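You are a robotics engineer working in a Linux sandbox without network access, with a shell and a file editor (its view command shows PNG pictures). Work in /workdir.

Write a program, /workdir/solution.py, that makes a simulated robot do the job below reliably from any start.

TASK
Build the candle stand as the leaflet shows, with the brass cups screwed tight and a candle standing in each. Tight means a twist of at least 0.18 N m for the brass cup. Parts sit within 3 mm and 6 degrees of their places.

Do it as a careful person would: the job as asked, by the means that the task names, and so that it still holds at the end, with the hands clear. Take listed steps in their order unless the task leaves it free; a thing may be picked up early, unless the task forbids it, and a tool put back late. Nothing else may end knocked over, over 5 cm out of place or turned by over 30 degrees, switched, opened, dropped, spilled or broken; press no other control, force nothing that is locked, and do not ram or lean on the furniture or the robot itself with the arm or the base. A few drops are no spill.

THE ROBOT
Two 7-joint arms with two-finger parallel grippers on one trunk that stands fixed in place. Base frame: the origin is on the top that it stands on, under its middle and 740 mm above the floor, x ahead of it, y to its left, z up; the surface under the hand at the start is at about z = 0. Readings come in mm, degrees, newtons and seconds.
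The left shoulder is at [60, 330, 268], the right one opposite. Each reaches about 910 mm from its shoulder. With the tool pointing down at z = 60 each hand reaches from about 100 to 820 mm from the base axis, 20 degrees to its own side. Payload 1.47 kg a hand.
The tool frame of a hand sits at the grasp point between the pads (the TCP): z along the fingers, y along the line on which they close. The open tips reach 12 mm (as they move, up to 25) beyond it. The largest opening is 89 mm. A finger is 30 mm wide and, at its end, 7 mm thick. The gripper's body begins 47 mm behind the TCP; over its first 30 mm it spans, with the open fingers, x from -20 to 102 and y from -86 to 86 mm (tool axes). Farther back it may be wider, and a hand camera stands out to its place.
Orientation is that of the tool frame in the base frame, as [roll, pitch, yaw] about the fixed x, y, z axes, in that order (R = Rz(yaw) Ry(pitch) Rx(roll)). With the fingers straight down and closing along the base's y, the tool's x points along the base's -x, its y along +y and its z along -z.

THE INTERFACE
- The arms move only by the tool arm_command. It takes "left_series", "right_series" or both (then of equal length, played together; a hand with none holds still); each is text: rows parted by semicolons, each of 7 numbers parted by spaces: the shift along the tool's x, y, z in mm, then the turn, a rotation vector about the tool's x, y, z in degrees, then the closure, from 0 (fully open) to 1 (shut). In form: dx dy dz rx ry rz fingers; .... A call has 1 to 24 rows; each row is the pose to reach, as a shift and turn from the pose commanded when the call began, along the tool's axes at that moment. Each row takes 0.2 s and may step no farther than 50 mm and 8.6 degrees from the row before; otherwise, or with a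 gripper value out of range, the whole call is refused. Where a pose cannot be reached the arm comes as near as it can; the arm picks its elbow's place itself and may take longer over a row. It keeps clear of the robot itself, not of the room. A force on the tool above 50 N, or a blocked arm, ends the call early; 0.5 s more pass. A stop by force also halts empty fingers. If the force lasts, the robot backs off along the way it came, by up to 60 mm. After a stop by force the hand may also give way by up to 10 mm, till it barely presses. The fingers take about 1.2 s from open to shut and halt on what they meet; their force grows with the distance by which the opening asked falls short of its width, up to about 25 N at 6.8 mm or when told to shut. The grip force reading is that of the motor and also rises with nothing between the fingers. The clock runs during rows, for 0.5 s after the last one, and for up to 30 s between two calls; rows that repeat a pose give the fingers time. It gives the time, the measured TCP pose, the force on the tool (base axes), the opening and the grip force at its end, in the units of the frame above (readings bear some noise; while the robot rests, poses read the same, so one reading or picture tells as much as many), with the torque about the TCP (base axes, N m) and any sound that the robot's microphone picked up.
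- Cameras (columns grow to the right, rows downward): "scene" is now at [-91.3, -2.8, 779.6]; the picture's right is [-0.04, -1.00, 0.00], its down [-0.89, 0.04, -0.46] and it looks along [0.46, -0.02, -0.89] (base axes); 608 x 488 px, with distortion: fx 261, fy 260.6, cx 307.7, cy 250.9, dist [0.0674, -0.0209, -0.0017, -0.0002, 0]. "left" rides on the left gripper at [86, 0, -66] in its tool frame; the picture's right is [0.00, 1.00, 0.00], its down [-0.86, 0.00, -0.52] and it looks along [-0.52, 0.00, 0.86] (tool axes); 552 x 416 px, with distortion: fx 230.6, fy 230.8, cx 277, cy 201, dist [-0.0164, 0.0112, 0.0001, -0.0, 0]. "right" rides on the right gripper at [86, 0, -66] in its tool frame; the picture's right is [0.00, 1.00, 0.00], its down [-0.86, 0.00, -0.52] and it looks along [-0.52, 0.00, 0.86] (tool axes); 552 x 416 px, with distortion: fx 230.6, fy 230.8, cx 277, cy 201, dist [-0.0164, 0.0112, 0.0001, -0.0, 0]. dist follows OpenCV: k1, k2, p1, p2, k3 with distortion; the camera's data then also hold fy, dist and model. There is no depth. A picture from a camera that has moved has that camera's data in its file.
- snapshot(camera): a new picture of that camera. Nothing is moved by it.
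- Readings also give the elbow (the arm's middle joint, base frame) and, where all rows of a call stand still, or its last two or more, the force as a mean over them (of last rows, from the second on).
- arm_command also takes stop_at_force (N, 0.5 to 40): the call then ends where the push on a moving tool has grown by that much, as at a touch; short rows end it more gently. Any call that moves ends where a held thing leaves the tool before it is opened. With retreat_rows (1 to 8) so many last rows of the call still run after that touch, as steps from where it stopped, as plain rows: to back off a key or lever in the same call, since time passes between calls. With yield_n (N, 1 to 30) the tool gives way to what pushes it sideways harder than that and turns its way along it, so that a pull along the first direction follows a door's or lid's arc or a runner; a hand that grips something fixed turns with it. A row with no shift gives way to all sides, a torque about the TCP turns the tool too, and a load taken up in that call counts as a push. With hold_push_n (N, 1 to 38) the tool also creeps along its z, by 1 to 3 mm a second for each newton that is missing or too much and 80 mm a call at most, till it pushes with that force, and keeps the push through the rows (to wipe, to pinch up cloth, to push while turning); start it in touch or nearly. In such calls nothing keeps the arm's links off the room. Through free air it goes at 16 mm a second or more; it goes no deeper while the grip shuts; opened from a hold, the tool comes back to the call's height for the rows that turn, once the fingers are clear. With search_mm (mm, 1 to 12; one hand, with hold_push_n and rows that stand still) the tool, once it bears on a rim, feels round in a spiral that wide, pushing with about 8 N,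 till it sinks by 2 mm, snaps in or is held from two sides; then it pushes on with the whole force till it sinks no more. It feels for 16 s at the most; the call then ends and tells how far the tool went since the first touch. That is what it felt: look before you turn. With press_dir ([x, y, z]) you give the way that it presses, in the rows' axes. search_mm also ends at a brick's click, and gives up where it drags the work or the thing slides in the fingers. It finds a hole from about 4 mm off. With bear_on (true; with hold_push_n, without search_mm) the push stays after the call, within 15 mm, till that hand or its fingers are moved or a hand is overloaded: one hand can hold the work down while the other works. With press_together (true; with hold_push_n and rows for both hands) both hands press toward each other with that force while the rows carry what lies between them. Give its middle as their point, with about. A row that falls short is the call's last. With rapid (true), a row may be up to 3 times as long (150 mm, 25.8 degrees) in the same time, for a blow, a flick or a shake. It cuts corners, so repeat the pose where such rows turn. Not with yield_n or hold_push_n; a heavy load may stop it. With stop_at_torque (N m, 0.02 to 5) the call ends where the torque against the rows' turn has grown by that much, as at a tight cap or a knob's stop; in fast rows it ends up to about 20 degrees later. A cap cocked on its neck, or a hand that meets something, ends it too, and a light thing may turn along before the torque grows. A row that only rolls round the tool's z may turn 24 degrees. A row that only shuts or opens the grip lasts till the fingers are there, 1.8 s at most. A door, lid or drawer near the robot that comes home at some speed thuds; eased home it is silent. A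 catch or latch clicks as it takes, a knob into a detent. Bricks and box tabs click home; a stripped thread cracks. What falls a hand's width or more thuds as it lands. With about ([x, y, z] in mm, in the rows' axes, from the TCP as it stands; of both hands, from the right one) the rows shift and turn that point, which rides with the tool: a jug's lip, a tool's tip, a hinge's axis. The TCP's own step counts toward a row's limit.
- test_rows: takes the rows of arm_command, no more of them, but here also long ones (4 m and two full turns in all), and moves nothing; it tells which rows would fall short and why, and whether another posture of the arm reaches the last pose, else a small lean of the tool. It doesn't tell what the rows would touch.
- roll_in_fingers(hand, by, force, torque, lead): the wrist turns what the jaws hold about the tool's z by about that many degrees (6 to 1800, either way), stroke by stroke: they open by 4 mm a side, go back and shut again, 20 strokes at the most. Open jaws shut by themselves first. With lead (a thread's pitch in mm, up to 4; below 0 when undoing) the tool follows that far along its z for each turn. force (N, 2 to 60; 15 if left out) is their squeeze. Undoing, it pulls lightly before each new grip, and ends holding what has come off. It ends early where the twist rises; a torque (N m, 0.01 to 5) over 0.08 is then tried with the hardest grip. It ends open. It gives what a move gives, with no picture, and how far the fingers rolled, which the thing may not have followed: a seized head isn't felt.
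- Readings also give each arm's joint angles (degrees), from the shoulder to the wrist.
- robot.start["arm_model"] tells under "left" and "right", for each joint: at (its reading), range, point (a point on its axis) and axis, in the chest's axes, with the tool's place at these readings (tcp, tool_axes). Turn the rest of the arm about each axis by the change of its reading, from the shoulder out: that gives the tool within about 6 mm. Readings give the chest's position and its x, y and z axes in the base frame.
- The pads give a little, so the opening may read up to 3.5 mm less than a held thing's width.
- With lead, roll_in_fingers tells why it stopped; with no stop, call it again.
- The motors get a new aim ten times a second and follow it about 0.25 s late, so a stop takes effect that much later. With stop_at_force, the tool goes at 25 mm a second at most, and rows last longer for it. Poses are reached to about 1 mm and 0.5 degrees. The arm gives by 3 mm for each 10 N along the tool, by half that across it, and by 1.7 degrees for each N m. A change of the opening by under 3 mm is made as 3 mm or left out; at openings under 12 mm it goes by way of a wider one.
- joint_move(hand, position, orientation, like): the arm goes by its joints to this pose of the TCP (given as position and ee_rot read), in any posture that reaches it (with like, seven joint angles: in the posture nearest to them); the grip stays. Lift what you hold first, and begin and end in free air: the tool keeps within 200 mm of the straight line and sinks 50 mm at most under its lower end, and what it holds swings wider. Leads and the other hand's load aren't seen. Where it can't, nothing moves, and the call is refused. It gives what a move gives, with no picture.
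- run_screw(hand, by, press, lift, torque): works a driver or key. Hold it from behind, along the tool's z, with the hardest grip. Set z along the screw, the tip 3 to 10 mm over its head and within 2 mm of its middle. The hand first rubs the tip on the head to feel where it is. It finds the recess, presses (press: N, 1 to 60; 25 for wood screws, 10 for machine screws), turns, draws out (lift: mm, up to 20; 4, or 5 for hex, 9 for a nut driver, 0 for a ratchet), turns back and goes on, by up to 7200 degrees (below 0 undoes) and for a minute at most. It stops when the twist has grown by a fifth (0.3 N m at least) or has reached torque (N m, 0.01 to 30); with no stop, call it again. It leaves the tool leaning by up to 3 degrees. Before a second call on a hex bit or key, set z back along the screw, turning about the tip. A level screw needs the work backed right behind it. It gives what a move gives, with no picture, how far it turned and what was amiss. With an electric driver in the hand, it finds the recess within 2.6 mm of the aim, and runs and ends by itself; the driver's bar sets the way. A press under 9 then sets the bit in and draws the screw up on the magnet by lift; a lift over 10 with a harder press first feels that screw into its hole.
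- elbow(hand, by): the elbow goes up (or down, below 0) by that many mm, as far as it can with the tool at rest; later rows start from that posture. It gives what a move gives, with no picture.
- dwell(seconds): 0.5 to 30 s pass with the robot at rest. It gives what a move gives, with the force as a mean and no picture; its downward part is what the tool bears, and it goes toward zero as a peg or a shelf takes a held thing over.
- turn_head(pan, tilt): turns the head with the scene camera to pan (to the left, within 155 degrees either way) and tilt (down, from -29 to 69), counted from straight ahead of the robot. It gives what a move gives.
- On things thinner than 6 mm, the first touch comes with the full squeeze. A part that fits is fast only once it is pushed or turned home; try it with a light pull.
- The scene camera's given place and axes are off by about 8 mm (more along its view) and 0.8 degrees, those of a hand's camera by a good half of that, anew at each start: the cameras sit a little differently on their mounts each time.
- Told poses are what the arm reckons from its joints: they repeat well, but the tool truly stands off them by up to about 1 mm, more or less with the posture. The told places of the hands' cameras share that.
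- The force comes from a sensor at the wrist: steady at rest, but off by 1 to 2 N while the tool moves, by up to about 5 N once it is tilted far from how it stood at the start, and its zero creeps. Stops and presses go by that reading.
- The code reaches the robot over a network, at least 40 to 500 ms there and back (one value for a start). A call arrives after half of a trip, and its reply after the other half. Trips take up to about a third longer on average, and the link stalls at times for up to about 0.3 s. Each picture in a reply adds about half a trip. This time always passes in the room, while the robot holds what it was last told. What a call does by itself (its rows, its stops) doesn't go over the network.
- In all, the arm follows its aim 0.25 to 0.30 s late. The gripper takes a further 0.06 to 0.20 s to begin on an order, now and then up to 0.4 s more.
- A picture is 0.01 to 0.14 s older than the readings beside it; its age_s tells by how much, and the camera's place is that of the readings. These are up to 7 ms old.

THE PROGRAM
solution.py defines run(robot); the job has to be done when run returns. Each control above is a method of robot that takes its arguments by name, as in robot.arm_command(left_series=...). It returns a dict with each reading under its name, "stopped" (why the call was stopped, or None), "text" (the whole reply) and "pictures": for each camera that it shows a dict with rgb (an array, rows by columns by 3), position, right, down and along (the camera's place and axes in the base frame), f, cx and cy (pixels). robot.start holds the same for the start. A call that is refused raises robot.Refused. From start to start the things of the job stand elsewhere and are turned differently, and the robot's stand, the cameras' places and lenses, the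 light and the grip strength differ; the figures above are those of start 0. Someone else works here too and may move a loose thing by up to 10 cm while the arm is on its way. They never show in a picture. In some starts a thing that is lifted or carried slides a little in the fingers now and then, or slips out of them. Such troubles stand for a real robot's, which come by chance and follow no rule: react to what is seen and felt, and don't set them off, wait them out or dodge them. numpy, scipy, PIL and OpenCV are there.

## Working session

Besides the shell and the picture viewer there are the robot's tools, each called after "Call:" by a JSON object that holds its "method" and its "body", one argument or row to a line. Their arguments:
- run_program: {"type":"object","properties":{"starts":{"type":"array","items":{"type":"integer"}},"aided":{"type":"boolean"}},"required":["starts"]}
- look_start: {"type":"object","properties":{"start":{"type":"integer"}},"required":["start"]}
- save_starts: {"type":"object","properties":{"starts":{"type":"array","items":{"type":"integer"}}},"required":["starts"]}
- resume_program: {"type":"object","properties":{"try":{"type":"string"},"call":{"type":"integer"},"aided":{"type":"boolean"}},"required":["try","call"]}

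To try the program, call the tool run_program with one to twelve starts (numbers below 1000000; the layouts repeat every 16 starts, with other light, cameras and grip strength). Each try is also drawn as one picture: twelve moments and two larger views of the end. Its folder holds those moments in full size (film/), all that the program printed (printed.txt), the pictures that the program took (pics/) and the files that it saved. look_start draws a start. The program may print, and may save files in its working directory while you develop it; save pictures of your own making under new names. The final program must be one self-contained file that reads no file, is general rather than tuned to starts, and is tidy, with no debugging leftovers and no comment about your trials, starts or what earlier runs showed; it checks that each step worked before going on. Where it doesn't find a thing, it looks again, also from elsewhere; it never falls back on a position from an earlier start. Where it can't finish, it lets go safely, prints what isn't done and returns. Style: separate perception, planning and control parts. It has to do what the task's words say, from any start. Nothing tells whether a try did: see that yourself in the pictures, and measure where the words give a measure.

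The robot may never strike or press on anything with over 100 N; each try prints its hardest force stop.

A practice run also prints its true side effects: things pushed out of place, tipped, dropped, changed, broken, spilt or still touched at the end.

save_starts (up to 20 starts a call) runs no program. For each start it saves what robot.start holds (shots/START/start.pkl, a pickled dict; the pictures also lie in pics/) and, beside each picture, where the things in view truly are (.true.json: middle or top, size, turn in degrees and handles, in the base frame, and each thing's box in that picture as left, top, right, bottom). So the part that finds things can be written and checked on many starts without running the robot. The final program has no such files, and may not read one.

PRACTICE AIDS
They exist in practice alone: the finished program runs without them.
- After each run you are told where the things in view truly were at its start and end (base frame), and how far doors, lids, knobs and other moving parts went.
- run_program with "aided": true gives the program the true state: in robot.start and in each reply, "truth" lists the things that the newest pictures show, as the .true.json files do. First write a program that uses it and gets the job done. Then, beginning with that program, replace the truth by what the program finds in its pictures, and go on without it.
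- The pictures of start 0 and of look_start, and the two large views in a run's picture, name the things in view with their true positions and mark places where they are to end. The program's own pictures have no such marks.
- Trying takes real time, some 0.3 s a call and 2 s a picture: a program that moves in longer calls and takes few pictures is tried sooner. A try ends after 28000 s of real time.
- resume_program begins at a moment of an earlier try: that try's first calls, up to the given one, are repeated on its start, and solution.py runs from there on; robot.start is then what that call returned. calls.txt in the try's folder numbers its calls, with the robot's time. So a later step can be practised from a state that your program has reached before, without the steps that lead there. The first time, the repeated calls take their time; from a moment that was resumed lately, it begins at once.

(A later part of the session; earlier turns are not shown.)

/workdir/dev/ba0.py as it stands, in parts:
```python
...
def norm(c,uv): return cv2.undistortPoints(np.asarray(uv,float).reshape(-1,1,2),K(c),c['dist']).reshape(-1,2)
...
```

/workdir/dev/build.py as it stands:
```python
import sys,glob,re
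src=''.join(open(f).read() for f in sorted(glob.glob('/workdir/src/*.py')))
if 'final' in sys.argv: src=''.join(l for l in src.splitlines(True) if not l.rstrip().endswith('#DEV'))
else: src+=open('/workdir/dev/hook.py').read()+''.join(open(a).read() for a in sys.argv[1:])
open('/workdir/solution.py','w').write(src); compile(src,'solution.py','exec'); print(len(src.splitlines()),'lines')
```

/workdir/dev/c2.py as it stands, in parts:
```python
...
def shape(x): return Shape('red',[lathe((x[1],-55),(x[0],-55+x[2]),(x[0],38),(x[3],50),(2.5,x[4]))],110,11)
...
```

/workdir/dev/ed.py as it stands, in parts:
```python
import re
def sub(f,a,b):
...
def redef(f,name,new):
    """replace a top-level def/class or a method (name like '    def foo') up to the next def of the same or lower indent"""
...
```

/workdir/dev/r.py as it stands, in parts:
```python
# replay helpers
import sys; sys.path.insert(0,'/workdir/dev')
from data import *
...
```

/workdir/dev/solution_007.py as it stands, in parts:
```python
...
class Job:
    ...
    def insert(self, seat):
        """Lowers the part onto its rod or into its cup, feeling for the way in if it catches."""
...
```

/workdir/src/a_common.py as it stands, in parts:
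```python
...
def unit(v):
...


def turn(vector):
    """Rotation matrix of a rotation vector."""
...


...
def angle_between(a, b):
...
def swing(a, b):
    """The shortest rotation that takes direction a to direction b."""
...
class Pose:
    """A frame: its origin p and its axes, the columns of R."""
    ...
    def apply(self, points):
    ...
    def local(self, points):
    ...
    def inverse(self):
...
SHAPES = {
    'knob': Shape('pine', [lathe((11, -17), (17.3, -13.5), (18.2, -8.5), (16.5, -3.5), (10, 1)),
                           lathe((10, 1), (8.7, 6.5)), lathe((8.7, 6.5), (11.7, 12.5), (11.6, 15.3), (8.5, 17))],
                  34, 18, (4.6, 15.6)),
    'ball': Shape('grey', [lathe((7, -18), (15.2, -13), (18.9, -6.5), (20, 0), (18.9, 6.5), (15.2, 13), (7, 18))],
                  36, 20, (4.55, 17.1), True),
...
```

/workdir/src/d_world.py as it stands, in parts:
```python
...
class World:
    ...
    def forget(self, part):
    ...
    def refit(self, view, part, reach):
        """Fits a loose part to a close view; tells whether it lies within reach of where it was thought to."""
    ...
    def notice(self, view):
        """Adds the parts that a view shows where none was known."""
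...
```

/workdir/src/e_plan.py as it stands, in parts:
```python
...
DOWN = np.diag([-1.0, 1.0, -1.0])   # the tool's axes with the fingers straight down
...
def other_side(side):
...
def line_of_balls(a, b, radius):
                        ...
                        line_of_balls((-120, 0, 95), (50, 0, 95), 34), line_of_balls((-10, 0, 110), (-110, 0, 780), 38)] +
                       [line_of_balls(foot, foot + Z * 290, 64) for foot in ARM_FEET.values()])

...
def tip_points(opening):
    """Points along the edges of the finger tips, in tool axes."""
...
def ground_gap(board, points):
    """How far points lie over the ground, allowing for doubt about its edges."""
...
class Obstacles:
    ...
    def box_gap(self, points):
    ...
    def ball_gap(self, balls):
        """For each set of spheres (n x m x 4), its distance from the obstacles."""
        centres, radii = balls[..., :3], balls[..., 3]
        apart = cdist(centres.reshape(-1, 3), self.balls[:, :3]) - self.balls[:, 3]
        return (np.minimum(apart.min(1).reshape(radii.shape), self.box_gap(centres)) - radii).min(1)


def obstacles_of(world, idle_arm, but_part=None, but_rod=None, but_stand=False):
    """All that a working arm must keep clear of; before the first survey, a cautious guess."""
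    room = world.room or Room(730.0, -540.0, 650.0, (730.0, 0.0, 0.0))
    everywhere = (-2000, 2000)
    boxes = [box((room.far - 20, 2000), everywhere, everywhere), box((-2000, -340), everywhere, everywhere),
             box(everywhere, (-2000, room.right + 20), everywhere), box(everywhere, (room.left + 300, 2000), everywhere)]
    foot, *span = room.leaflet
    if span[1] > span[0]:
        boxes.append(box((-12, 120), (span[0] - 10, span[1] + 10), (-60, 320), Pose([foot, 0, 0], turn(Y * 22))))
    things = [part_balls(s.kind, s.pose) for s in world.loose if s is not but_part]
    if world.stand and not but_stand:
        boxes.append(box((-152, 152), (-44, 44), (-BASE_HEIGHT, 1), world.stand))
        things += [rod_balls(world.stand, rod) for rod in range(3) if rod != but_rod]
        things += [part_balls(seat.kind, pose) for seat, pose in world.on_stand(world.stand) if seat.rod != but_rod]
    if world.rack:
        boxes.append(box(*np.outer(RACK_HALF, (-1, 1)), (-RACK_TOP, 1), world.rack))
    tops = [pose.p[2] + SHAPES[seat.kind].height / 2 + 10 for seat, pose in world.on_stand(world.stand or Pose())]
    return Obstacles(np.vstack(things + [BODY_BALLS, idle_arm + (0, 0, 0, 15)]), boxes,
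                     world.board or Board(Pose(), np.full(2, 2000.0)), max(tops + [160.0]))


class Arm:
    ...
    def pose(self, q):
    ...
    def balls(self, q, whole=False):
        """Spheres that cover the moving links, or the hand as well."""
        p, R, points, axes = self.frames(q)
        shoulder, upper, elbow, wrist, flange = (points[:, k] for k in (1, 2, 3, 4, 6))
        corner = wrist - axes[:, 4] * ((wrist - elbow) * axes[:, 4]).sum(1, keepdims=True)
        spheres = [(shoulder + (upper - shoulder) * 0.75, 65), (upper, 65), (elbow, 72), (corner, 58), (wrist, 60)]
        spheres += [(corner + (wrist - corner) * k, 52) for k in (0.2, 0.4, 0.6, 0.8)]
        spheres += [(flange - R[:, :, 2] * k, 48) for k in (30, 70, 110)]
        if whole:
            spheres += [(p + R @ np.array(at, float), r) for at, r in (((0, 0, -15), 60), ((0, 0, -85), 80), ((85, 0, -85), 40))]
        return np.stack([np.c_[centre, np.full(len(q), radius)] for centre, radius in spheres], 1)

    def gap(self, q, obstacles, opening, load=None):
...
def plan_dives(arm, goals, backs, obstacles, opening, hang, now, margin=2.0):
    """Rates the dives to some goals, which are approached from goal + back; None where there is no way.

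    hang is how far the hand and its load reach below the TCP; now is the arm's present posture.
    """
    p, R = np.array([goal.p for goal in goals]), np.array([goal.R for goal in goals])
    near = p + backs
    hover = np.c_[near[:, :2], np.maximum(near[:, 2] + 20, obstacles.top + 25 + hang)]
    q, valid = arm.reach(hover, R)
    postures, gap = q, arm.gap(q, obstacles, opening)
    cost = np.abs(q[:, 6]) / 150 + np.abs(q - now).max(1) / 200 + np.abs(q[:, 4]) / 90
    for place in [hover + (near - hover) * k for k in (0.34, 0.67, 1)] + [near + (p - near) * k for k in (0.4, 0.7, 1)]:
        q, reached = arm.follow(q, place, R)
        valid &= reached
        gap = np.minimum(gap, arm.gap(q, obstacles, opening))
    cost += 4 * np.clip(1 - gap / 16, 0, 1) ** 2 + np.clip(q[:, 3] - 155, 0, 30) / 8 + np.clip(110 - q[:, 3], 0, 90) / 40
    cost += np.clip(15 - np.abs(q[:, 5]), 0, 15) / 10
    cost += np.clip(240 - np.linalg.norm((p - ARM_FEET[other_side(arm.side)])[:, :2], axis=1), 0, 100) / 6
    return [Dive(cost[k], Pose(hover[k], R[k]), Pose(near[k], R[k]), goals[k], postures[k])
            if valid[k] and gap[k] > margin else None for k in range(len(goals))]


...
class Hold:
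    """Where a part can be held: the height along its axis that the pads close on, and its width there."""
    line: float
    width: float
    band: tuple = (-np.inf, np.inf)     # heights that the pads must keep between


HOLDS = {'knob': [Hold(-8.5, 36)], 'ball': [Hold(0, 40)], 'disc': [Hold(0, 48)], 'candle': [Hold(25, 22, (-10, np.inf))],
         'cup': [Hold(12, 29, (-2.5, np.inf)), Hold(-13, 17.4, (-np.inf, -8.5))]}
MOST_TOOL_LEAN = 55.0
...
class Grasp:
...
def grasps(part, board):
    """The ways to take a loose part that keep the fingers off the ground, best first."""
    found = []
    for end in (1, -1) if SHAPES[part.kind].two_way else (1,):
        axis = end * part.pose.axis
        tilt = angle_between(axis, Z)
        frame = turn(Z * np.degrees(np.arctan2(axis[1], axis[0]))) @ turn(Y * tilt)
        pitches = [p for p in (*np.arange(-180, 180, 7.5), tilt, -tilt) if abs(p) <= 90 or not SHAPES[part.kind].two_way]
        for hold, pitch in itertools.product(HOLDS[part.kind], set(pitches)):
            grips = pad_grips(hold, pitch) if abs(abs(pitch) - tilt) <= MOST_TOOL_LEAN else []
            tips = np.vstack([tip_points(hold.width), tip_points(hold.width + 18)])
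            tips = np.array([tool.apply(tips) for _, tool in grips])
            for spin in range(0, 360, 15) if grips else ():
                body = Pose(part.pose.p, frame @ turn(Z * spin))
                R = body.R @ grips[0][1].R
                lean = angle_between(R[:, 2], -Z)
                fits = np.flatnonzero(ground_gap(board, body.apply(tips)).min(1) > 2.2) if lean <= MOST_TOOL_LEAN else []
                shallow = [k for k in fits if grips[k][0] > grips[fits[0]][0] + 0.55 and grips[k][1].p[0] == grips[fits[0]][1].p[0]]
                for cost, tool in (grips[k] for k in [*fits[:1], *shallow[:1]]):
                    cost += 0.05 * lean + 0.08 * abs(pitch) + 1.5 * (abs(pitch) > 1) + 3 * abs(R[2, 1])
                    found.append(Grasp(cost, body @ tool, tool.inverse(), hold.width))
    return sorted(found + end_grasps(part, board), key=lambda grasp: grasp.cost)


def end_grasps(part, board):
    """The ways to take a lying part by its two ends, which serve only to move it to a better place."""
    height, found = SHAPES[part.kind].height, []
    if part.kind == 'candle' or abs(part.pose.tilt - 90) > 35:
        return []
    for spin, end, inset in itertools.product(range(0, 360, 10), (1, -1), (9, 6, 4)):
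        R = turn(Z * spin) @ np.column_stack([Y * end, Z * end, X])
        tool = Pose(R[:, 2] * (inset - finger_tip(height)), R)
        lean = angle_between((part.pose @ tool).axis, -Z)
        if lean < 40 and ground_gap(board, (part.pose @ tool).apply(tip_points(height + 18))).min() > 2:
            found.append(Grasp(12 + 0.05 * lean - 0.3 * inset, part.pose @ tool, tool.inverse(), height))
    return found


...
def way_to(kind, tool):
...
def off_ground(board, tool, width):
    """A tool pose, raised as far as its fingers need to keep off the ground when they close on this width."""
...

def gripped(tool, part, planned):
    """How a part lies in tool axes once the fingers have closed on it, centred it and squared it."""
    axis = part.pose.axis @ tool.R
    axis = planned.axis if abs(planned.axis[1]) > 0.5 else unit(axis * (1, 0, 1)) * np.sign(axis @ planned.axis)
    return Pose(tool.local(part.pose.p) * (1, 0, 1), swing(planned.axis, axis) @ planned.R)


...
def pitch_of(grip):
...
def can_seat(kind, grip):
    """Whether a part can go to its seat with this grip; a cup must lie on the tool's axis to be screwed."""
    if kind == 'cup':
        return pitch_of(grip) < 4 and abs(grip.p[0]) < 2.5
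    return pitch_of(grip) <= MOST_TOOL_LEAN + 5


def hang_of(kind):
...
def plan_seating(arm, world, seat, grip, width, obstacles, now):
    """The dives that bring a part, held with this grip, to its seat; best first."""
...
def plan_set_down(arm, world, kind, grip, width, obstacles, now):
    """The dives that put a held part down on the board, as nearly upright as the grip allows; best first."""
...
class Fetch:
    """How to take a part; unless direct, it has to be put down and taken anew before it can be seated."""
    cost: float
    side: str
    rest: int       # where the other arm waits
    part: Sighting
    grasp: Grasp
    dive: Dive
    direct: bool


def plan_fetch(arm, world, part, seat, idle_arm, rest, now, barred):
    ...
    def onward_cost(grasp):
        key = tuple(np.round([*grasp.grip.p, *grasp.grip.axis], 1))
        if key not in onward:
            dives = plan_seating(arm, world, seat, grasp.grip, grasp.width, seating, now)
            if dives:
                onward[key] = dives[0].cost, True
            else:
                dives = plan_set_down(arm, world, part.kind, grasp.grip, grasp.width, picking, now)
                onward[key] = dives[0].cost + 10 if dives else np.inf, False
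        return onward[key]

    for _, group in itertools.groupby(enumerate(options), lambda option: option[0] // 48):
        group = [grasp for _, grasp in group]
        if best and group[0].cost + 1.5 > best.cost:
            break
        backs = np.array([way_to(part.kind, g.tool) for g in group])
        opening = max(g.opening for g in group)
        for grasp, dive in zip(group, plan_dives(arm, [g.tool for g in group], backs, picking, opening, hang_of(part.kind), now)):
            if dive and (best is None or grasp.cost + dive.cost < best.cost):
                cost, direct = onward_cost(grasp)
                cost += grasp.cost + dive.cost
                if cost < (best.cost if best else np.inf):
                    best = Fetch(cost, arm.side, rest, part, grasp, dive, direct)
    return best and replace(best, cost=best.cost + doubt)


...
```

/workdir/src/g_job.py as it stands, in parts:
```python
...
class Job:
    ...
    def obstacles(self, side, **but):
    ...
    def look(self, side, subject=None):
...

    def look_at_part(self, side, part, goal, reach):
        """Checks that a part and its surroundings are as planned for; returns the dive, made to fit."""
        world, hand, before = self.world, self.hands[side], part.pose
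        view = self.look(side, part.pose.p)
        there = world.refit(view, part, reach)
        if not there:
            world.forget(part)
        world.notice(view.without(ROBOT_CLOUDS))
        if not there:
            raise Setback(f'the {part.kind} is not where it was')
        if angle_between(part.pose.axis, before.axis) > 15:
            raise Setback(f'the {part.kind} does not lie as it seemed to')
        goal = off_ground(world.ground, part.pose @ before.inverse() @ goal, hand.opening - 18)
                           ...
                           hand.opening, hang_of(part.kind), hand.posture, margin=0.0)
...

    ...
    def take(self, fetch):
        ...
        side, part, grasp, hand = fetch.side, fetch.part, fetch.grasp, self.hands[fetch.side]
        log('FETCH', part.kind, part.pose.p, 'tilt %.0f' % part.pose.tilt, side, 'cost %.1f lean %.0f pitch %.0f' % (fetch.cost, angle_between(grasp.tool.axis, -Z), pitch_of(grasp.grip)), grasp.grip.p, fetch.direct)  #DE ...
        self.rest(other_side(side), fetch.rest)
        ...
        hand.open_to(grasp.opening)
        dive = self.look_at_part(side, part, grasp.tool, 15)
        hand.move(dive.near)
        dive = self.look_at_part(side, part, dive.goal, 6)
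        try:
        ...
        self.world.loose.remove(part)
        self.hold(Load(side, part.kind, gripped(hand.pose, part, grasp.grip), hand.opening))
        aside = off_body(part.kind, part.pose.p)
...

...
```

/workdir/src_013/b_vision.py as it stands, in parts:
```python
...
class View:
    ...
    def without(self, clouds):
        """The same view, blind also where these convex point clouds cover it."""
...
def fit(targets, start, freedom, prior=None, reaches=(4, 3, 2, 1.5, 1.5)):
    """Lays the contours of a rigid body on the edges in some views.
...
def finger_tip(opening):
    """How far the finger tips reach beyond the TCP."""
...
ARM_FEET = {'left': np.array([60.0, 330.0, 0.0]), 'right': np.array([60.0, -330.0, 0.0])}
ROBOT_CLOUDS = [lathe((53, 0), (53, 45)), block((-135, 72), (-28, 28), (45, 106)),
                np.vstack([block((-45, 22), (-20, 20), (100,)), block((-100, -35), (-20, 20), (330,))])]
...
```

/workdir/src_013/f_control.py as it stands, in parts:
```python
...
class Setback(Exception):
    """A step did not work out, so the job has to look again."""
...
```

```bash
cd /workdir; cat src/c_detect.py
```

```text
# Redness and yellowness of each paint against the green board, and their spread across and along the
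# direction in which the colour of the light shifts them.
PAINTS = {
    'board': ((0.0, 0.01), 0.035, 0.09), 'table': ((0.36, 0.38), 0.04, 0.07), 'grey': ((0.15, 0.02), 0.04, 0.10),
    'pine': ((0.54, 0.59), 0.06, 0.09), 'brass': ((0.44, 1.05), 0.14, 0.20), 'red': ((0.88, 0.49), 0.11, 0.11),
    'dark': ((0.40, 0.20), 0.06, 0.07),
}
LIGHT_AXES = np.array([[0.8, 0.6], [-0.6, 0.8]], np.float32)


def board_tint(views):
    """The colour in which a camera shows the board, the greenest large thing in its pictures."""
    colours = np.vstack([v.colour[v.blind == 0][::7] for v in views])
    colours = colours[colours[:, 0] > np.percentile(colours[:, 0], 20), 1:]
    across = colours @ LIGHT_AXES[:, 0]
    return np.median(colours[across < np.percentile(across, 6) + 0.035], axis=0)


def classify(view, tint):
    """Gives a view its paints: for each, the likelihood that a pixel has it."""
    chroma = cv2.GaussianBlur(view.colour, (0, 0), 0.6)[..., 1:] - tint
    across, along = cv2.split(chroma.astype(np.float32) @ LIGHT_AXES)
    fits = {}
    for name, (mean, narrow, wide) in PAINTS.items():
        a, b = map(float, np.array(mean) @ LIGHT_AXES)
        fits[name] = (1 + (((across - a) / narrow) ** 2 + ((along - b) / wide) ** 2) / 5) ** -3.5
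    total = sum(fits.values()) + 1e-3
    view.paint = {name: value / total for name, value in fits.items()}


CELL = 4.0
GRID = np.stack(np.meshgrid(np.arange(-200, 900, CELL), np.arange(-860, 760, CELL), indexing='ij'), -1)


def top_view(view, image, z):
    """An image laid on the ground plan at heights z, and the cells that the view shows."""
    points = np.dstack([GRID, np.broadcast_to(z, GRID.shape[:2])])
    pixels = view.project(points)
    steep = np.linalg.norm(GRID - view.camera.p[:2], axis=2) < 2.4 * (view.camera.p[2] - z)
    seen = view.shows(pixels) & steep & (view.camera.local(points)[..., 2] > 20)
    return sample(image, pixels) * seen, seen.astype(np.float32)


def fused_top_view(views, paints, z):
    """For each cell, the sum over the views of the likelihood of these paints, and the number of views."""
    layers = [top_view(v, sum(v.paint[name] for name in paints), z) for v in views]
    return sum(cover for cover, _ in layers), sum(seen for _, seen in layers)


def annulus(inner, outer):
    n = int(outer / CELL)
    r = np.hypot(*np.mgrid[-n:n + 1, -n:n + 1]) * CELL
    kernel = ((r >= inner) & (r <= outer)).astype(np.float32)
    return kernel / kernel.sum()


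def peaks(score, least, apart):
    """The cells of the ground plan where a score peaks, best first."""
    found = []
    cells = np.argwhere((score >= cv2.dilate(score, np.ones((3, 3)))) & (score > least))
    for i, j in sorted(cells, key=lambda c: -score[c[0], c[1]]):
        if all(np.linalg.norm(GRID[i, j] - GRID[other]) > apart for other in found):
            found.append((i, j))
    return found


def blob_score(view, paint, heights):
    """For each cell of the ground plan, how much it shows a patch of this paint about as large as a bead."""
    cover, seen = top_view(view, view.paint[paint], heights)
    core, ring = annulus(0, 17), annulus(32, 42)
    around = cv2.filter2D(cover, -1, ring) / (cv2.filter2D(seen, -1, ring) + 0.05)
    return cv2.filter2D(cover, -1, core) - around


def upright_candles(views):
    """Places on the ground plan where a candle stands."""
    layers = [fused_top_view(views, ['red'], z) for z in (40.0, 60.0, 80.0, 100.0, 116.0)]
    shares = [cover / np.maximum(seen, 1) for cover, seen in layers]
    score = cv2.GaussianBlur(np.prod(shares, axis=0) ** 0.2, (0, 0), 1.3)
    return [GRID[cell] for cell in peaks(score, 0.4, 35)]


def inside_rectangle(frame, half, xy):
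    local = (np.asarray(xy)[..., :2] - frame.p[:2]) @ frame.R[:2, :2]
    return (half - np.abs(local)).min(-1)


@dataclass
class Board:
    """The work board: its middle and its half sizes; and the stand, on whose base things can lie too."""
    pose: Pose
    half: np.ndarray
    stand: Pose = None

    def inside(self, xy):
        """How far within the board's edge these places lie; below 0 outside."""
        return inside_rectangle(self.pose, self.half, xy)

    def on_base(self, xy, margin=0.0):
        return bool(self.stand) & (inside_rectangle(self.stand or Pose(), BASE_HALF, xy) > margin)

    def ground(self, xy, margin=0.0):
        """The height of the table, the board or the base at these places, were the edges that much further in."""
        return np.where(self.on_base(xy, margin), (self.stand or Pose()).p[2], BOARD_TOP * (self.inside(xy) > margin))

    def resting(self, shape, xy, R=np.eye(3)):
        """The pose in which a shape at this place and turn touches the ground."""
        points = shape.cloud @ R.T
        heights = self.stand.p[2] if self.on_base(xy) else BOARD_TOP * (self.inside(points[:, :2] + xy[:2]) > 0)
        return Pose([xy[0], xy[1], np.max(heights - points[:, 2])], R)


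def largest_patch(mask):
    count, labels, stats, _ = cv2.connectedComponentsWithStats(mask.astype(np.uint8))
    if count < 2:
        return np.zeros((0, 2), np.float32)
    return GRID[labels == 1 + stats[1:, cv2.CC_STAT_AREA].argmax()].astype(np.float32)


def rectangle(points, z):
    """The smallest rectangle round some places: its frame, with x along the long side, and its half sizes."""
    centre, size, angle = cv2.minAreaRect(points)
    return Pose([*centre, z], turn(Z * (angle + 90 * (size[1] > size[0])))), np.sort(size)[::-1] / 2 + CELL / 3


def find_board(views):
    cover, seen = fused_top_view(views, ['board'], BOARD_TOP)
    green = cv2.morphologyEx((cover > 0.35 * seen + 0.2).astype(np.uint8), cv2.MORPH_OPEN, np.ones((3, 3)))
    patch = largest_patch(green)
    return Board(*rectangle(patch, BOARD_TOP)) if len(patch) > 2000 else None


@dataclass
class Room:
    """What stands round the table: walls at its far and right edges, and the leaflet leaning back."""
    far: float
    right: float
    left: float
    leaflet: tuple      # x of its front foot, and the y that it spans


def find_room(views, board):
    """Takes whatever does not look like the table or the board for a wall or the leaflet."""
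    layers = [top_view(v, v.paint['board'] + v.paint['table'], 0.0)[0] for v in views]
    bare = np.max([cv2.GaussianBlur(layer, (0, 0), 1.0) for layer in layers], axis=0) > 0.6
    bare = cv2.morphologyEx(bare.astype(np.uint8), cv2.MORPH_OPEN, np.ones((5, 5))) | (board.inside(GRID) > -8)
    shown = np.max([top_view(v, v.paint['board'], 0.0)[1] for v in views], axis=0) > 0
    patch = largest_patch(bare)
    xs, ys = GRID[:, 0, 0], GRID[0, :, 1]
    beside = patch[np.abs(patch[:, 0] - board.pose.p[0]) < 150]
    far, right, left = np.percentile(patch[:, 0], 99.7), *np.percentile(beside[:, 1], [0.3, 99.7])
    beyond = (bare == 0) & (xs > board.pose.p[0])[:, None]
    front = np.where(beyond.any(0), xs[beyond.argmax(0)], xs[-1])
    covered = shown & (bare == 0)
    deep = np.array([covered[(xs >= x) & (xs < x + 110), j].mean() > 0.9 for j, x in enumerate(front)])
    near = deep & (front < far - 120) & (ys > right + 60) & (ys < left - 60)
    closed = cv2.morphologyEx(near[None].astype(np.uint8), cv2.MORPH_CLOSE, np.ones((1, 9)))[0]
    runs = [list(run) for on, run in itertools.groupby(range(len(ys)), lambda j: closed[j]) if on]
    span = max(runs, key=len, default=[])
    if len(span) < 25:
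        return Room(far, right, left, (far, 0.0, 0.0))
    return Room(far, right, left, (np.percentile(front[span], 15) - CELL, ys[span[0]], ys[span[-1]]))


def paint_share(targets, pose):
    """How much of a shape's picture has its paint."""
    total = count = 0.0
    for view, shape in targets:
        inner = pose.apply(np.vstack([piece.mean(0) + (piece[::3] - piece.mean(0)) * k
                                      for piece in shape.pieces for k in (0.45, 0.8)]))
        pixels = view.project(inner)
        seen = view.shows(pixels)
        total += sample(view.paint[shape.paint], pixels[None])[0, seen].sum()
        count += seen.sum()
    return total / max(count, 20)


BORE_LEANS = np.array([turn(Z * heading) @ turn(Y * lean) for lean in range(1, 79, 2) for heading in np.arange(0, 360, 120 / lean)])


def bore_direction(view, centre):
    """The direction from a ball's middle to the darkest spot on it, and how much darker than its rim that spot is."""
    frames = swing(Z, unit(view.camera.p - centre)) @ BORE_LEANS
    pixels = view.project(centre + lathe((2.5, 17.1), (6.8, 17.8))[::5] @ frames.transpose(0, 2, 1))
    light = sample(view.colour[..., 0], pixels)
    depth = (np.sort(light[:, 8:], 1)[:, 2] - light[:, :8].mean(1)) * view.shows(pixels[:, :8]).all(1)
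    return frames[depth.argmax(), :, 2], float(depth.max())


def facing_bore(views, pose):
    """A ball's pose, turned if its bore is not where the views should show it; and whether they show it well."""
    way, depth, view = max(((*bore_direction(view, pose.p), view) for view in views), key=lambda spot: spot[1])
    shown = depth > max(0.25, 0.17 * view.scale(pose.p))
    if not shown:
        way, toward = pose.axis, unit(views[0].camera.p - pose.p)
        plain = abs(toward @ way) > max(0.37, 0.45 / views[0].scale(pose.p))
        if plain and views[0].shows(views[0].project(pose.p + way * np.sign(toward @ way) * 17)):
            way = unit(np.cross(toward, np.cross(way, toward)))
    full = shown and angle_between(way, view.camera.p - pose.p) < 66
    way = way * np.sign(way @ pose.axis + 1e-6)
    if angle_between(way, pose.axis) > (10 if full else 14):
        pose = Pose(pose.p, swing(pose.axis, way) @ pose.R)
    return pose, full


@dataclass(eq=False)
class Sighting:
    kind: str
    pose: Pose
    quality: float


def rated_fit(targets, start, freedom, prior=None):
    """Fits a body and rates the fit by its edges and its paint."""
    pose, support = fit(targets, start, freedom, prior)
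    return pose, support * min(1.0, paint_share(targets, pose) / 0.6)


def fit_part(views, kind, start, freedom, prior=None):
    """Fits a part and rates the fit. A ball's outline tells little of its axis, so that is taken from its bore."""
    shape, prior = SHAPES[kind], prior or start
    if kind == 'ball' and freedom[3:].any():
        shifts, outline = freedom * np.repeat([[1], [0]], 3, axis=0), Shape(shape.paint, shape.pieces)
        start, shown = facing_bore(views, fit([(view, outline) for view in views], start, shifts, prior)[0])
        freedom, prior = freedom if shown else shifts, Pose(prior.p, start.R)
    return rated_fit([(view, shape) for view in views], start, freedom, prior)


def appraise(views, kind, start, freedom, prior=None):
    pose, quality = fit_part(views, kind, start, freedom, prior)
    axis = -pose.axis if SHAPES[kind].two_way and pose.axis[2] < 0 else pose.axis
    return Sighting(kind, Pose(pose.p, swing(Z, axis)), quality)


def distinct(sightings):
    """The best of each group of sightings that share a place."""
    kept = []
    for s in sorted(sightings, key=lambda s: -s.quality):
        if all(np.linalg.norm(s.pose.p - other.pose.p) > 25 for other in kept):
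            kept.append(s)
    return kept


def centred(view, shape, pose, reach):
    """A pose moved over the ground, by up to about reach mm, to where the contour fits best; and how well."""
    shift, votes = best_shift(view, shape, pose, max(3.0, reach * view.scale(pose.p)))
    return Pose(view.at_height(view.project(pose.p) + shift, pose.p[2]), pose.R), votes


def leaning_axes(kind):
    """Directions in which a part's axis may come to rest."""
    leans = {'knob': (38, 70, 105, 180), 'cup': (50, 80, 104, 180), 'disc': (24, 90)}[kind]
    return [turn(Z * heading) @ turn(Y * lean) @ Z for lean in leans
            for heading in (range(0, 360, 30) if lean < 180 else (0,))]


def examine_upright(views, kind, xy, board):
    """The best fit of a part that stands upright at about xy; near an edge, on either side of it."""
    shape, grounds = SHAPES[kind], {float(board.ground(xy, margin)) for margin in (-20, 0, 20)}
    starts = [centred(views[0], shape, Pose([*xy[:2], z + shape.height / 2]), 14)[0] for z in grounds]
    return max((appraise(views, kind, start, leeway(10, 0.5, 0)) for start in starts), key=lambda s: s.quality)


def examine(views, kind, xy, board):
    """The pose of a loose part of this kind at about xy: upright if that explains the views, else leaning."""
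    shape, view = SHAPES[kind], views[0]
    upright = examine_upright(views, kind, xy, board)
    if kind == 'ball' or upright.quality > 0.8:
        starts = [upright.pose]
    else:
        tries = [centred(view, shape, board.resting(shape, xy, swing(Z, axis)), 14) for axis in leaning_axes(kind)]
        starts = [pose for pose, _ in sorted(tries, key=lambda t: -t[1])[:3]] + [upright.pose]
    leaning = max((appraise(views, kind, s, leeway(10, 2.0, 15), board.resting(shape, s.p, s.R)) for s in starts),
                  key=lambda s: s.quality)
    if leaning.pose.tilt > 9 and leaning.quality > upright.quality + (-0.02 if kind == 'ball' else 0.05):
        return leaning
    return upright


def find_parts(views, board, wanted, kinds, look=examine):
    """The loose parts of these kinds that the views show at the places that wanted(xy) accepts."""
    found, heights = [], 22 + BASE_HEIGHT * board.on_base(GRID, -10)
    for paint in sorted({SHAPES[kind].paint for kind in kinds}):
        scores = np.array([blob_score(view, paint, heights) for view in views])
        for cell in peaks(np.sort(scores, axis=0)[-2:].mean(0), 0.3, 30):
            if not wanted(GRID[cell]):
                continue
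            merit = scores[(slice(None),) + cell]
            order = np.argsort([-m * np.sqrt(v.scale([*GRID[cell], 22])) for m, v in zip(merit, views)])
            clear = [views[k] for k in order[:3] if merit[k] > 0.5 * merit[order[0]]]
            best = max((look(clear, kind, GRID[cell], board) for kind in SHAPES if SHAPES[kind].paint == paint),
                       key=lambda s: s.quality)
            if best.quality > 0.45 and best.kind in kinds:
                found.append(best)
    return distinct(found)


RACKED_CANDLE = Shape('red', [np.maximum(SHAPES['candle'].cloud, (-np.inf, -np.inf, RACK_DEPTH - 58))])


def examine_candle(views, near):
    """A candle that stands at about this pose; a rack may hide its foot."""
    pose, quality = rated_fit([(view, RACKED_CANDLE) for view in views], near, leeway(5, 0.3, 0))
    return Sighting('candle', pose, quality)


def standing_candles(views, board, rack):
    """The upright candles; until the rack's place is known, they are all taken to be in it."""
    def foot(xy):
        return RACK_TOP - RACK_DEPTH if rack is None or inside_rectangle(rack, RACK_HALF, xy) > 0 else board.ground(xy)

    return [examine_candle(views, Pose([*xy, foot(xy) + SHAPES['candle'].height / 2])) for xy in upright_candles(views)]


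def lying_candles(views, board):
    shape = SHAPES['candle']
    cover, seen = fused_top_view(views, ['red'], BOARD_TOP + shape.radius)
    count, labels = cv2.connectedComponents((cover > 0.4 * seen + 0.1).astype(np.uint8))
    found = []
    for patch in (GRID[labels == k].astype(np.float32) for k in range(1, count)):
        if len(patch) > 60:
            frame, _ = rectangle(patch, 0.0)
            starts = [board.resting(shape, frame.p, swing(Z, end * frame.R[:, 0])) for end in (1, -1)]
            fits = [appraise(views, 'candle', start, leeway(10, 2, 5, 10)) for start in starts]
            found.append(max(fits, key=lambda s: s.quality))
    return [s for s in found if s.quality > 0.45]


def find_held(view, tool, kind, expected):
    """How a part lies in the fingers, given how it should lie (both in tool axes); and how well that fits.

    One picture tells little of the distance, and of a candle's nothing. So the part is taken to be at the expected
    height unless the picture is explained clearly better by its having slid between the pads.
    """
    view, shape, start = view.unshaded(), SHAPES[kind], tool @ expected
    (x, y, _), still = tool.R.T, np.zeros(3)

    def fitted(guess, doubtful_way, along, across, lean):
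        way = unit(doubtful_way - y * (doubtful_way @ y))
        freedom = np.array([[*way * along, *still], [*np.cross(way, y) * across, *still], [*y * 0.3, *still],
                            [*still, *y * lean], [*still, *x * (2 if kind == 'ball' else 0.5)]]).T
        return fit_part([view], kind, guess, freedom, start)

    def merit(found):
        pose, quality = found
        return quality - 0.012 * np.linalg.norm(pose.p - start.p) - 0.003 * angle_between(pose.axis, start.axis)

    best = fitted(start, Z, 0.15, 2, 3)
    if merit(best) < 0.88:
        slides = [slide for slide in block(range(-12, 13, 3), (0,), range(-12, 13, 3)) if np.linalg.norm(slide) < 13]
        guesses = [Pose(start.p + tool.R @ slide, turn(y * lean) @ start.R)
                   for slide in slides for lean in ((0,) if kind == 'ball' else (0, -10, 10, -22, 22, -40, 40))]
        guesses.sort(key=lambda guess: -merit((guess, best_shift(view, shape, guess, 3.0)[1])))
        sight, depth = start.p - view.camera.p, 0.3 if kind == 'candle' else 3
        slid = max((fitted(guess, sight, depth, 3, 10) for guess in guesses[:6]), key=merit)
        best = slid if merit(slid) > merit(best) + 0.03 else best
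    return tool.inverse() @ best[0], best[1]


def rod_shape(rod, foot):
    length = ROD_LENGTHS[rod]
    return Shape('steel', [lathe((3.9, foot), (3.9, length - 2), (2.3, length)) + X * ROD_SPOTS[rod]])


def base_target(view, pose):
    """The base's outline, less its glossy sides where they mirror the board toward this camera."""
    eye, half = pose.local(view.camera.p), BASE_HALF
    mirrors = []
    for k in (0, 1):
        if -5 < abs(eye[k]) - half[k] < 0.55 * eye[2]:
            spans = [(-half[0], half[0]), (-half[1], half[1])]
            spans[k] = np.sign(eye[k]) * (half[k] + np.array([-4, 4]))
            mirrors.append(pose.apply(block(*spans, (0, -BASE_HEIGHT))))
    return view.without(mirrors), BASE


def rough_base(views):
    """The frame of the stand, roughly, from the dark patch that its base makes."""
    height = BOARD_TOP + BASE_HEIGHT
    cover, seen = fused_top_view(views, ['dark'], height)
    dark = cv2.morphologyEx((cover > 0.45 * seen + 0.1).astype(np.uint8), cv2.MORPH_OPEN, np.ones((3, 3)))
    patch = largest_patch(cv2.morphologyEx(dark, cv2.MORPH_CLOSE, np.ones((9, 9))))
    if len(patch) < 500:
        return None
    return fit([(view, BASE) for view in views], rectangle(patch, height)[0], leeway(20, 2, 0.5, 8),
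               reaches=(12, 9, 6, 4))[0]
```

```bash
cd /workdir; cp -r src src_014; cd dev; cat > /tmp/e1.py <<'E'
import sys; sys.path.insert(0,'/workdir/dev')
from ed import *
sub('e','[line_of_balls(foot, foot + Z * 290, 64) for foot in ARM_FEET.values()])','[line_of_balls(foot, foot + Z * 280, 78) for foot in ARM_FEET.values()])')
sub('e','''@dataclass
class Obstacles:
    balls: np.ndarray
''','''def balls_apart(balls, others):
    """For each set of spheres (n x m x 4), its distance from some other spheres."""
    gaps = cdist(balls[..., :3].reshape(-1, 3), others[:, :3]) - others[:, 3]
    return (gaps.min(1).reshape(balls.shape[:2]) - balls[..., 3]).min(1)


@dataclass
class Obstacles:
    balls: np.ndarray
    idle_arm: np.ndarray    # the robot may refuse to come near it, so it is best given a wide berth
''')
sub('e','''        centres, radii = balls[..., :3], balls[..., 3]
        apart = cdist(centres.reshape(-1, 3), self.balls[:, :3]) - self.balls[:, 3]
        return (np.minimum(apart.min(1).reshape(radii.shape), self.box_gap(centres)) - radii).min(1)
''','''        return np.minimum(balls_apart(balls, self.balls), (self.box_gap(balls[..., :3]) - balls[..., 3]).min(1))
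''')
sub('e','idle_arm + (0, 0, 0, 15)]), boxes,','idle_arm + (0, 0, 0, 15)]), idle_arm, boxes,')
sub('e','''        """Spheres that cover the moving links, or the hand as well."""''','''        """Spheres that cover the moving links, or the shoulder and the hand as well."""''')
sub('e','''(((0, 0, -15), 60), ((0, 0, -85), 80), ((85, 0, -85), 40))]
''','''(((0, 0, -15), 60), ((0, 0, -85), 80), ((85, 0, -85), 40))]
            spheres += [(shoulder, 65)]
''')
sub('e','''    cost += np.clip(240 - np.linalg.norm((p - ARM_FEET[other_side(arm.side)])[:, :2], axis=1), 0, 100) / 6
''','''    apart = np.minimum(*(balls_apart(arm.balls(ends, whole=True), obstacles.idle_arm) for ends in (postures, q)))
    cost += np.clip(70 - apart, 0, 70) / 4
''')
sub('e','''    width: float

    @property
    def opening''','''    width: float
    rough: bool = False     # serves only to move the part to a better place

    @property
    def opening''')
sub('e','found + end_grasps(part, board)','found + rough_grasps(part, board)')
redef('e','def end_grasps','''
def rough_grasps(part, board):
    """The ways to take a ball whichever way its bore lies, or a lying part by its two ends."""
    if part.kind == 'ball':
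        width = 2 * SHAPES['ball'].radius - 1
        attitudes = [turn(Z * heading) @ turn(Y * lean) @ DOWN for heading in range(0, 360, 15) for lean in (0, -20, 20, -38, 38)]
    elif part.kind != 'candle' and abs(part.pose.tilt - 90) < 35:
        width = SHAPES[part.kind].height
        attitudes = [part.pose.R @ turn(Z * spin) @ np.column_stack([Y * end, Z * end, X])
                     for spin in range(0, 360, 10) for end in (1, -1)]
    else:
        return []
    found = []
    for R, inset in itertools.product(attitudes, (9, 6, 4)):
        tool = Pose(part.pose.p + R[:, 2] * (inset - finger_tip(width)), R)
        lean = angle_between(tool.axis, -Z)
        if lean < 40 and ground_gap(board, tool.apply(tip_points(width + 18))).min() > 2:
            found.append(Grasp(12 + 0.05 * lean - 0.3 * inset, tool, tool.inverse() @ part.pose, width, rough=True))
    return found
''')
redef('e','def gripped','''
def gripped(tool, part, grasp):
    """How a part lies in tool axes once the fingers have closed on it, centred it and squared it."""
    planned, axis = grasp.grip, unit(part.pose.axis @ tool.R * (1, grasp.rough, 1))
    return Pose(tool.local(part.pose.p) * (1, 0, 1), swing(planned.axis, axis * np.sign(axis @ planned.axis)) @ planned.R)
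''')
sub('e','''    return pitch_of(grip) <= MOST_TOOL_LEAN + 5
''','''    return pitch_of(grip) <= MOST_TOOL_LEAN + 5 and abs(grip.axis[1]) < 0.35
''')
sub('e','''    """How to take a part; unless direct, it has to be put down and taken anew before it can be seated."""''','''    """How to take a part; the cost includes the way on to its seat, or to a place where it can be taken anew."""''')
sub('e','''    dive: Dive
    direct: bool
''','''    dive: Dive
''')
sub('e','''        key = tuple(np.round([*grasp.grip.p, *grasp.grip.axis], 1))
        if key not in onward:
            dives = plan_seating(arm, world, seat, grasp.grip, grasp.width, seating, now)
            if dives:
                onward[key] = dives[0].cost, True
            else:
                dives = plan_set_down(arm, world, part.kind, grasp.grip, grasp.width, picking, now)
                onward[key] = dives[0].cost + 10 if dives else np.inf, False
        return onward[key]
''','''        key = 'rough' if grasp.rough else tuple(np.round([*grasp.grip.p, *grasp.grip.axis], 1))
        if key not in onward:
            dives = [] if grasp.rough else plan_seating(arm, world, seat, grasp.grip, grasp.width, seating, now)
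            detour = 0 if dives else 10
            dives = dives or plan_set_down(arm, world, part.kind, grasp.grip, grasp.width, picking, now)
            onward[key] = dives[0].cost + detour if dives else np.inf
        return onward[key]
''')
sub('e','''                cost, direct = onward_cost(grasp)
                cost += grasp.cost + dive.cost
''','''                cost = grasp.cost + dive.cost + onward_cost(grasp)
''')
sub('e','grasp, dive, direct)','grasp, dive)')
sub('g','grasp.grip.p, fetch.direct)','grasp.grip.p, "rough" * grasp.rough)')
sub('g','gripped(hand.pose, part, grasp.grip)','gripped(hand.pose, part, grasp)')
redef('g','    def look_at_part','''
    def look_at_part(self, fetch, goal, reach):
        """Checks that a part and its surroundings are as planned for; returns the dive to this goal, made to fit."""
        world, side, part, hand = self.world, fetch.side, fetch.part, self.hands[fetch.side]
        before, view = part.pose, self.look(side, part.pose.p)
        there = world.refit(view, part, reach)
        if not there:
            world.forget(part)
        world.notice(view.without(ROBOT_CLOUDS))
        if not there:
            raise Setback(f'the {part.kind} is not where it was')
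        now = Pose(part.pose.p, before.R) if fetch.grasp.rough and part.kind == 'ball' else part.pose
        if angle_between(now.axis, before.axis) > 15:
            raise Setback(f'the {part.kind} does not lie as it seemed to')
        goal = off_ground(world.ground, now @ before.inverse() @ goal, fetch.grasp.width)
        dive, = plan_dives(self.arms[side], [goal], way_to(part.kind, goal), self.obstacles(side, but_part=part),
                           hand.opening, hang_of(part.kind), hand.posture, margin=0.0)
        if dive is None:
            raise Setback(f'something is in the way of the {part.kind}')
        return dive
''')
sub('g','self.look_at_part(side, part, grasp.tool, 15)','self.look_at_part(fetch, grasp.tool, 15)')
sub('g','self.look_at_part(side, part, dive.goal, 6)','self.look_at_part(fetch, dive.goal, 6)')
E
python3 /tmp/e1.py; cd ..; python3 dev/build.py; cat dev/p1.py; cat dev/r.py
```

```text
2401 lines
import sys; sys.path.insert(0,'/workdir/dev')
from data import *
from truth import things
def log(*a): pass
exec(source('abcde'))
BOARDS={7:(337,76,-90)}
EXTRA={9:[('ball',(165,-419,18),0)]}
def true_world(s):
    T=things(s); w=World(); st=pickle.load(open(f'/workdir/shots/{s}/start.pkl','rb'))
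    b=[t for t in T if 'work board' in t['name']]; bx,by,yaw=BOARDS.get(s) or (*b[0]['centre'][:2],b[0]['yaw'])
    w.board=Board(Pose([bx,by,9],turn(Z*yaw)),np.array([450,175.]))
    ry=-24 if s==9 else by; rx=337 if s==9 else bx
    w.room=Room(rx+396,ry-615,ry+560,(rx+192,ry-210,ry+212))
    for t in T:
        k=KIND.get(t['name']); c=np.array(t['centre'],float)
        if k=='stand':
            R=turn(Z*t['yaw']); R=turn(Y*-t['tilt'])@R
            w.stand=Pose(c-R[:,2]*45.5,R)
            if not t['tilt']: w.stand.p[2]=37
        elif k:
            R=turn(Y*-t['tilt']) if k!='ball' else turn(Z*40)@turn(Y*t['tilt'])
            w.loose.append(Sighting(k,Pose(c,R),0.9))
    for k,c,tl in EXTRA.get(s,[]): w.loose.append(Sighting(k,Pose(c),0.9))
    w.rack=rectangle(np.float32([x.pose.p[:2] for x in w.loose if x.kind=='candle']),RACK_TOP)[0]
    return w,{h:Arm(h,st) for h in ('left','right')},st
if __name__=='__main__':
  for s in map(int,sys.argv[1:]):
    w,arms,st=true_world(s); t0=time.time()
    restq={(h,k):arms[h].posture(hand_pose(h,*RESTS[k])) for h in arms for k in range(len(RESTS))}
    idle=lambda h,k: arms[other_side(h)].balls(restq[other_side(h),k][None],True)[0]
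    msg=''
    if not stands_firmly(w):
        pl=level_places(w); msg=f'move {w.stand.p.round()} -> '
        if pl:
            mv=[plan_stand_move(arms[h],w,pl[0],obstacles_of(w,idle(h,0),but_stand=True),restq[h,0]) for h in arms]
            msg+=f'{pl[0].p.round()} turn {turn_vector(pl[0].R@w.stand.R.T)[2]:.0f} {[m and round(m[0].cost+m[1].cost,1) for m in mv]} {time.time()-t0:.1f}s'; w.stand=pl[0]
    print('==',s,msg); out=[]
    for seat in w.seats:
        t0=time.time()
        for k in range(len(RESTS)):
            P=[plan_fetch(arms[h],w,p,seat,idle(h,k),k,restq[h,0],[]) for h in arms for p in w.loose if p.kind==seat.kind]
            P=[p for p in P if p]
            if P: break
        if not P: print('  NO PLAN',seat,[p.pose.p for p in w.loose if p.kind==seat.kind]); w.seated.append(seat); continue
        f=min(P,key=lambda f:f.cost); ob=obstacles_of(w,idle(f.side,k))
        r=route(arms[f.side],restq[f.side,0],f.dive.posture,ob,60)
        D=plan_seating(arms[f.side],w,seat,f.grasp.grip,f.grasp.width,obstacles_of(w,idle(f.side,k),f.part,seat.rod),f.dive.posture)
        r2=D and route(arms[f.side],f.dive.posture,D[0].posture,obstacles_of(w,idle(f.side,k),f.part),f.grasp.width,part_balls(seat.kind,f.grasp.grip))
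        lean=angle_between(f.grasp.tool.axis,-Z)
        if f.cost>5 or not r or not r2 or len(r)+len(r2)>2 or k: print(f'  {seat.kind}{seat.rod} {f.part.pose.p.round().astype(int)} T{f.part.pose.tilt:.0f} {f.side[0]} rest{k} cost {f.cost:.1f} lean {lean:.0f} pitch {pitch_of(f.grasp.grip):.0f} grip {f.grasp.grip.p.round(1)} direct {f.direct} q {f.dive.posture.round().astype(int)} legs {r and len(r)} {r2 and len(r2)} {time.time()-t0:.1f}s')
        w.loose.remove(f.part); w.seated.append(seat)
# replay helpers
import sys; sys.path.insert(0,'/workdir/dev')
from data import *
def log(*a):
    if VERB: print(*a)
VERB=True
exec(source('abcde'))
def load_run(r):
    D=pickle.load(open(f'/workdir/runs/{r}/shots.pkl','rb')); D['run']=r
    D['cam']={}
    for s,(m,t) in D['cams'].items():
        c=Camera(); c.mount,c.tint,c.slack=m,t,1.5; D['cam'][s]=c
    fs=sorted(glob.glob(f'/workdir/runs/{r}/pics/*.png'),key=lambda f:int(f.split('/')[-1].split('_')[0]))
    fs=[f for f in fs if not f.split('/')[-1].startswith('000')]
    for s,f in zip(D['shots'],fs): s['file']=f
    D['by']={s['n']:s for s in D['shots']}
    return D
def shot_of(D,s):
    pic=dict(s['pic']); pic['rgb']=cv2.imread(s['file'])[:,:,::-1].copy()
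    return Shot(pic,Pose(*s['tool']),s['w'])
def view_of(D,s):
    if isinstance(s,int): s=D['by'][s]
    return D['cam'][s['side']].develop(shot_of(D,s))
def world_of(D,s):
    if isinstance(s,int): s=D['by'][s]
    w=World(); w.board=Board(Pose(*D['board'][:2]),D['board'][2]); w.room=Room(*D['room']); w.rack=D['rack'] and Pose(*D['rack'])
    w.stand=s['stand'] and Pose(*s['stand']); w.seated=[w.seats[k] for k in s['seated']]
    w.loose=[Sighting(k,Pose(p,R),0.9) for k,p,R in s['loose']]
    return w
def zoom(v,items,at,half=None,S=400,txt='',gain=1.4):
    c=v.project(at); half=half or 34*v.scale(at); s=S/2/half
    M=np.array([[-s,0,S/2+s*c[0]],[0,-s,S/2+s*c[1]]])
    src=np.clip(v.rgb[:,:,::-1]*gain,0,255).astype(np.uint8); src[v.blind>0,0]=np.minimum(src[v.blind>0,0],200)+50
    im=cv2.warpAffine(src,M,(S,S),flags=cv2.INTER_CUBIC)
    for k,(sh,pose) in enumerate(items):
        P,N,B=contour(v,sh,pose)
        for p in v.project(P): cv2.circle(im,tuple((M@np.r_[p,1]).round().astype(int)),1,[(255,0,255),(0,255,0),(0,255,255)][k%3],-1)
    cv2.putText(im,txt,(3,12),0,0.42,(0,255,255))
    return im
def grid(ims,cols,out='/workdir/dev/v.png'):
    ims=list(ims)
    while len(ims)%cols: ims.append(np.zeros_like(ims[0]))
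    cv2.imwrite(out,np.vstack([np.hstack(ims[k:k+cols]) for k in range(0,len(ims),cols)]))
def held_truth(s):
    tool=Pose(*s['tool']); c=[t for t in s['truth'] if KIND.get(t[0])==s['load'][0] and np.linalg.norm(tool.p-t[1])<70]
    return c and (tool.local(c[0][1]),c[0][3])
```

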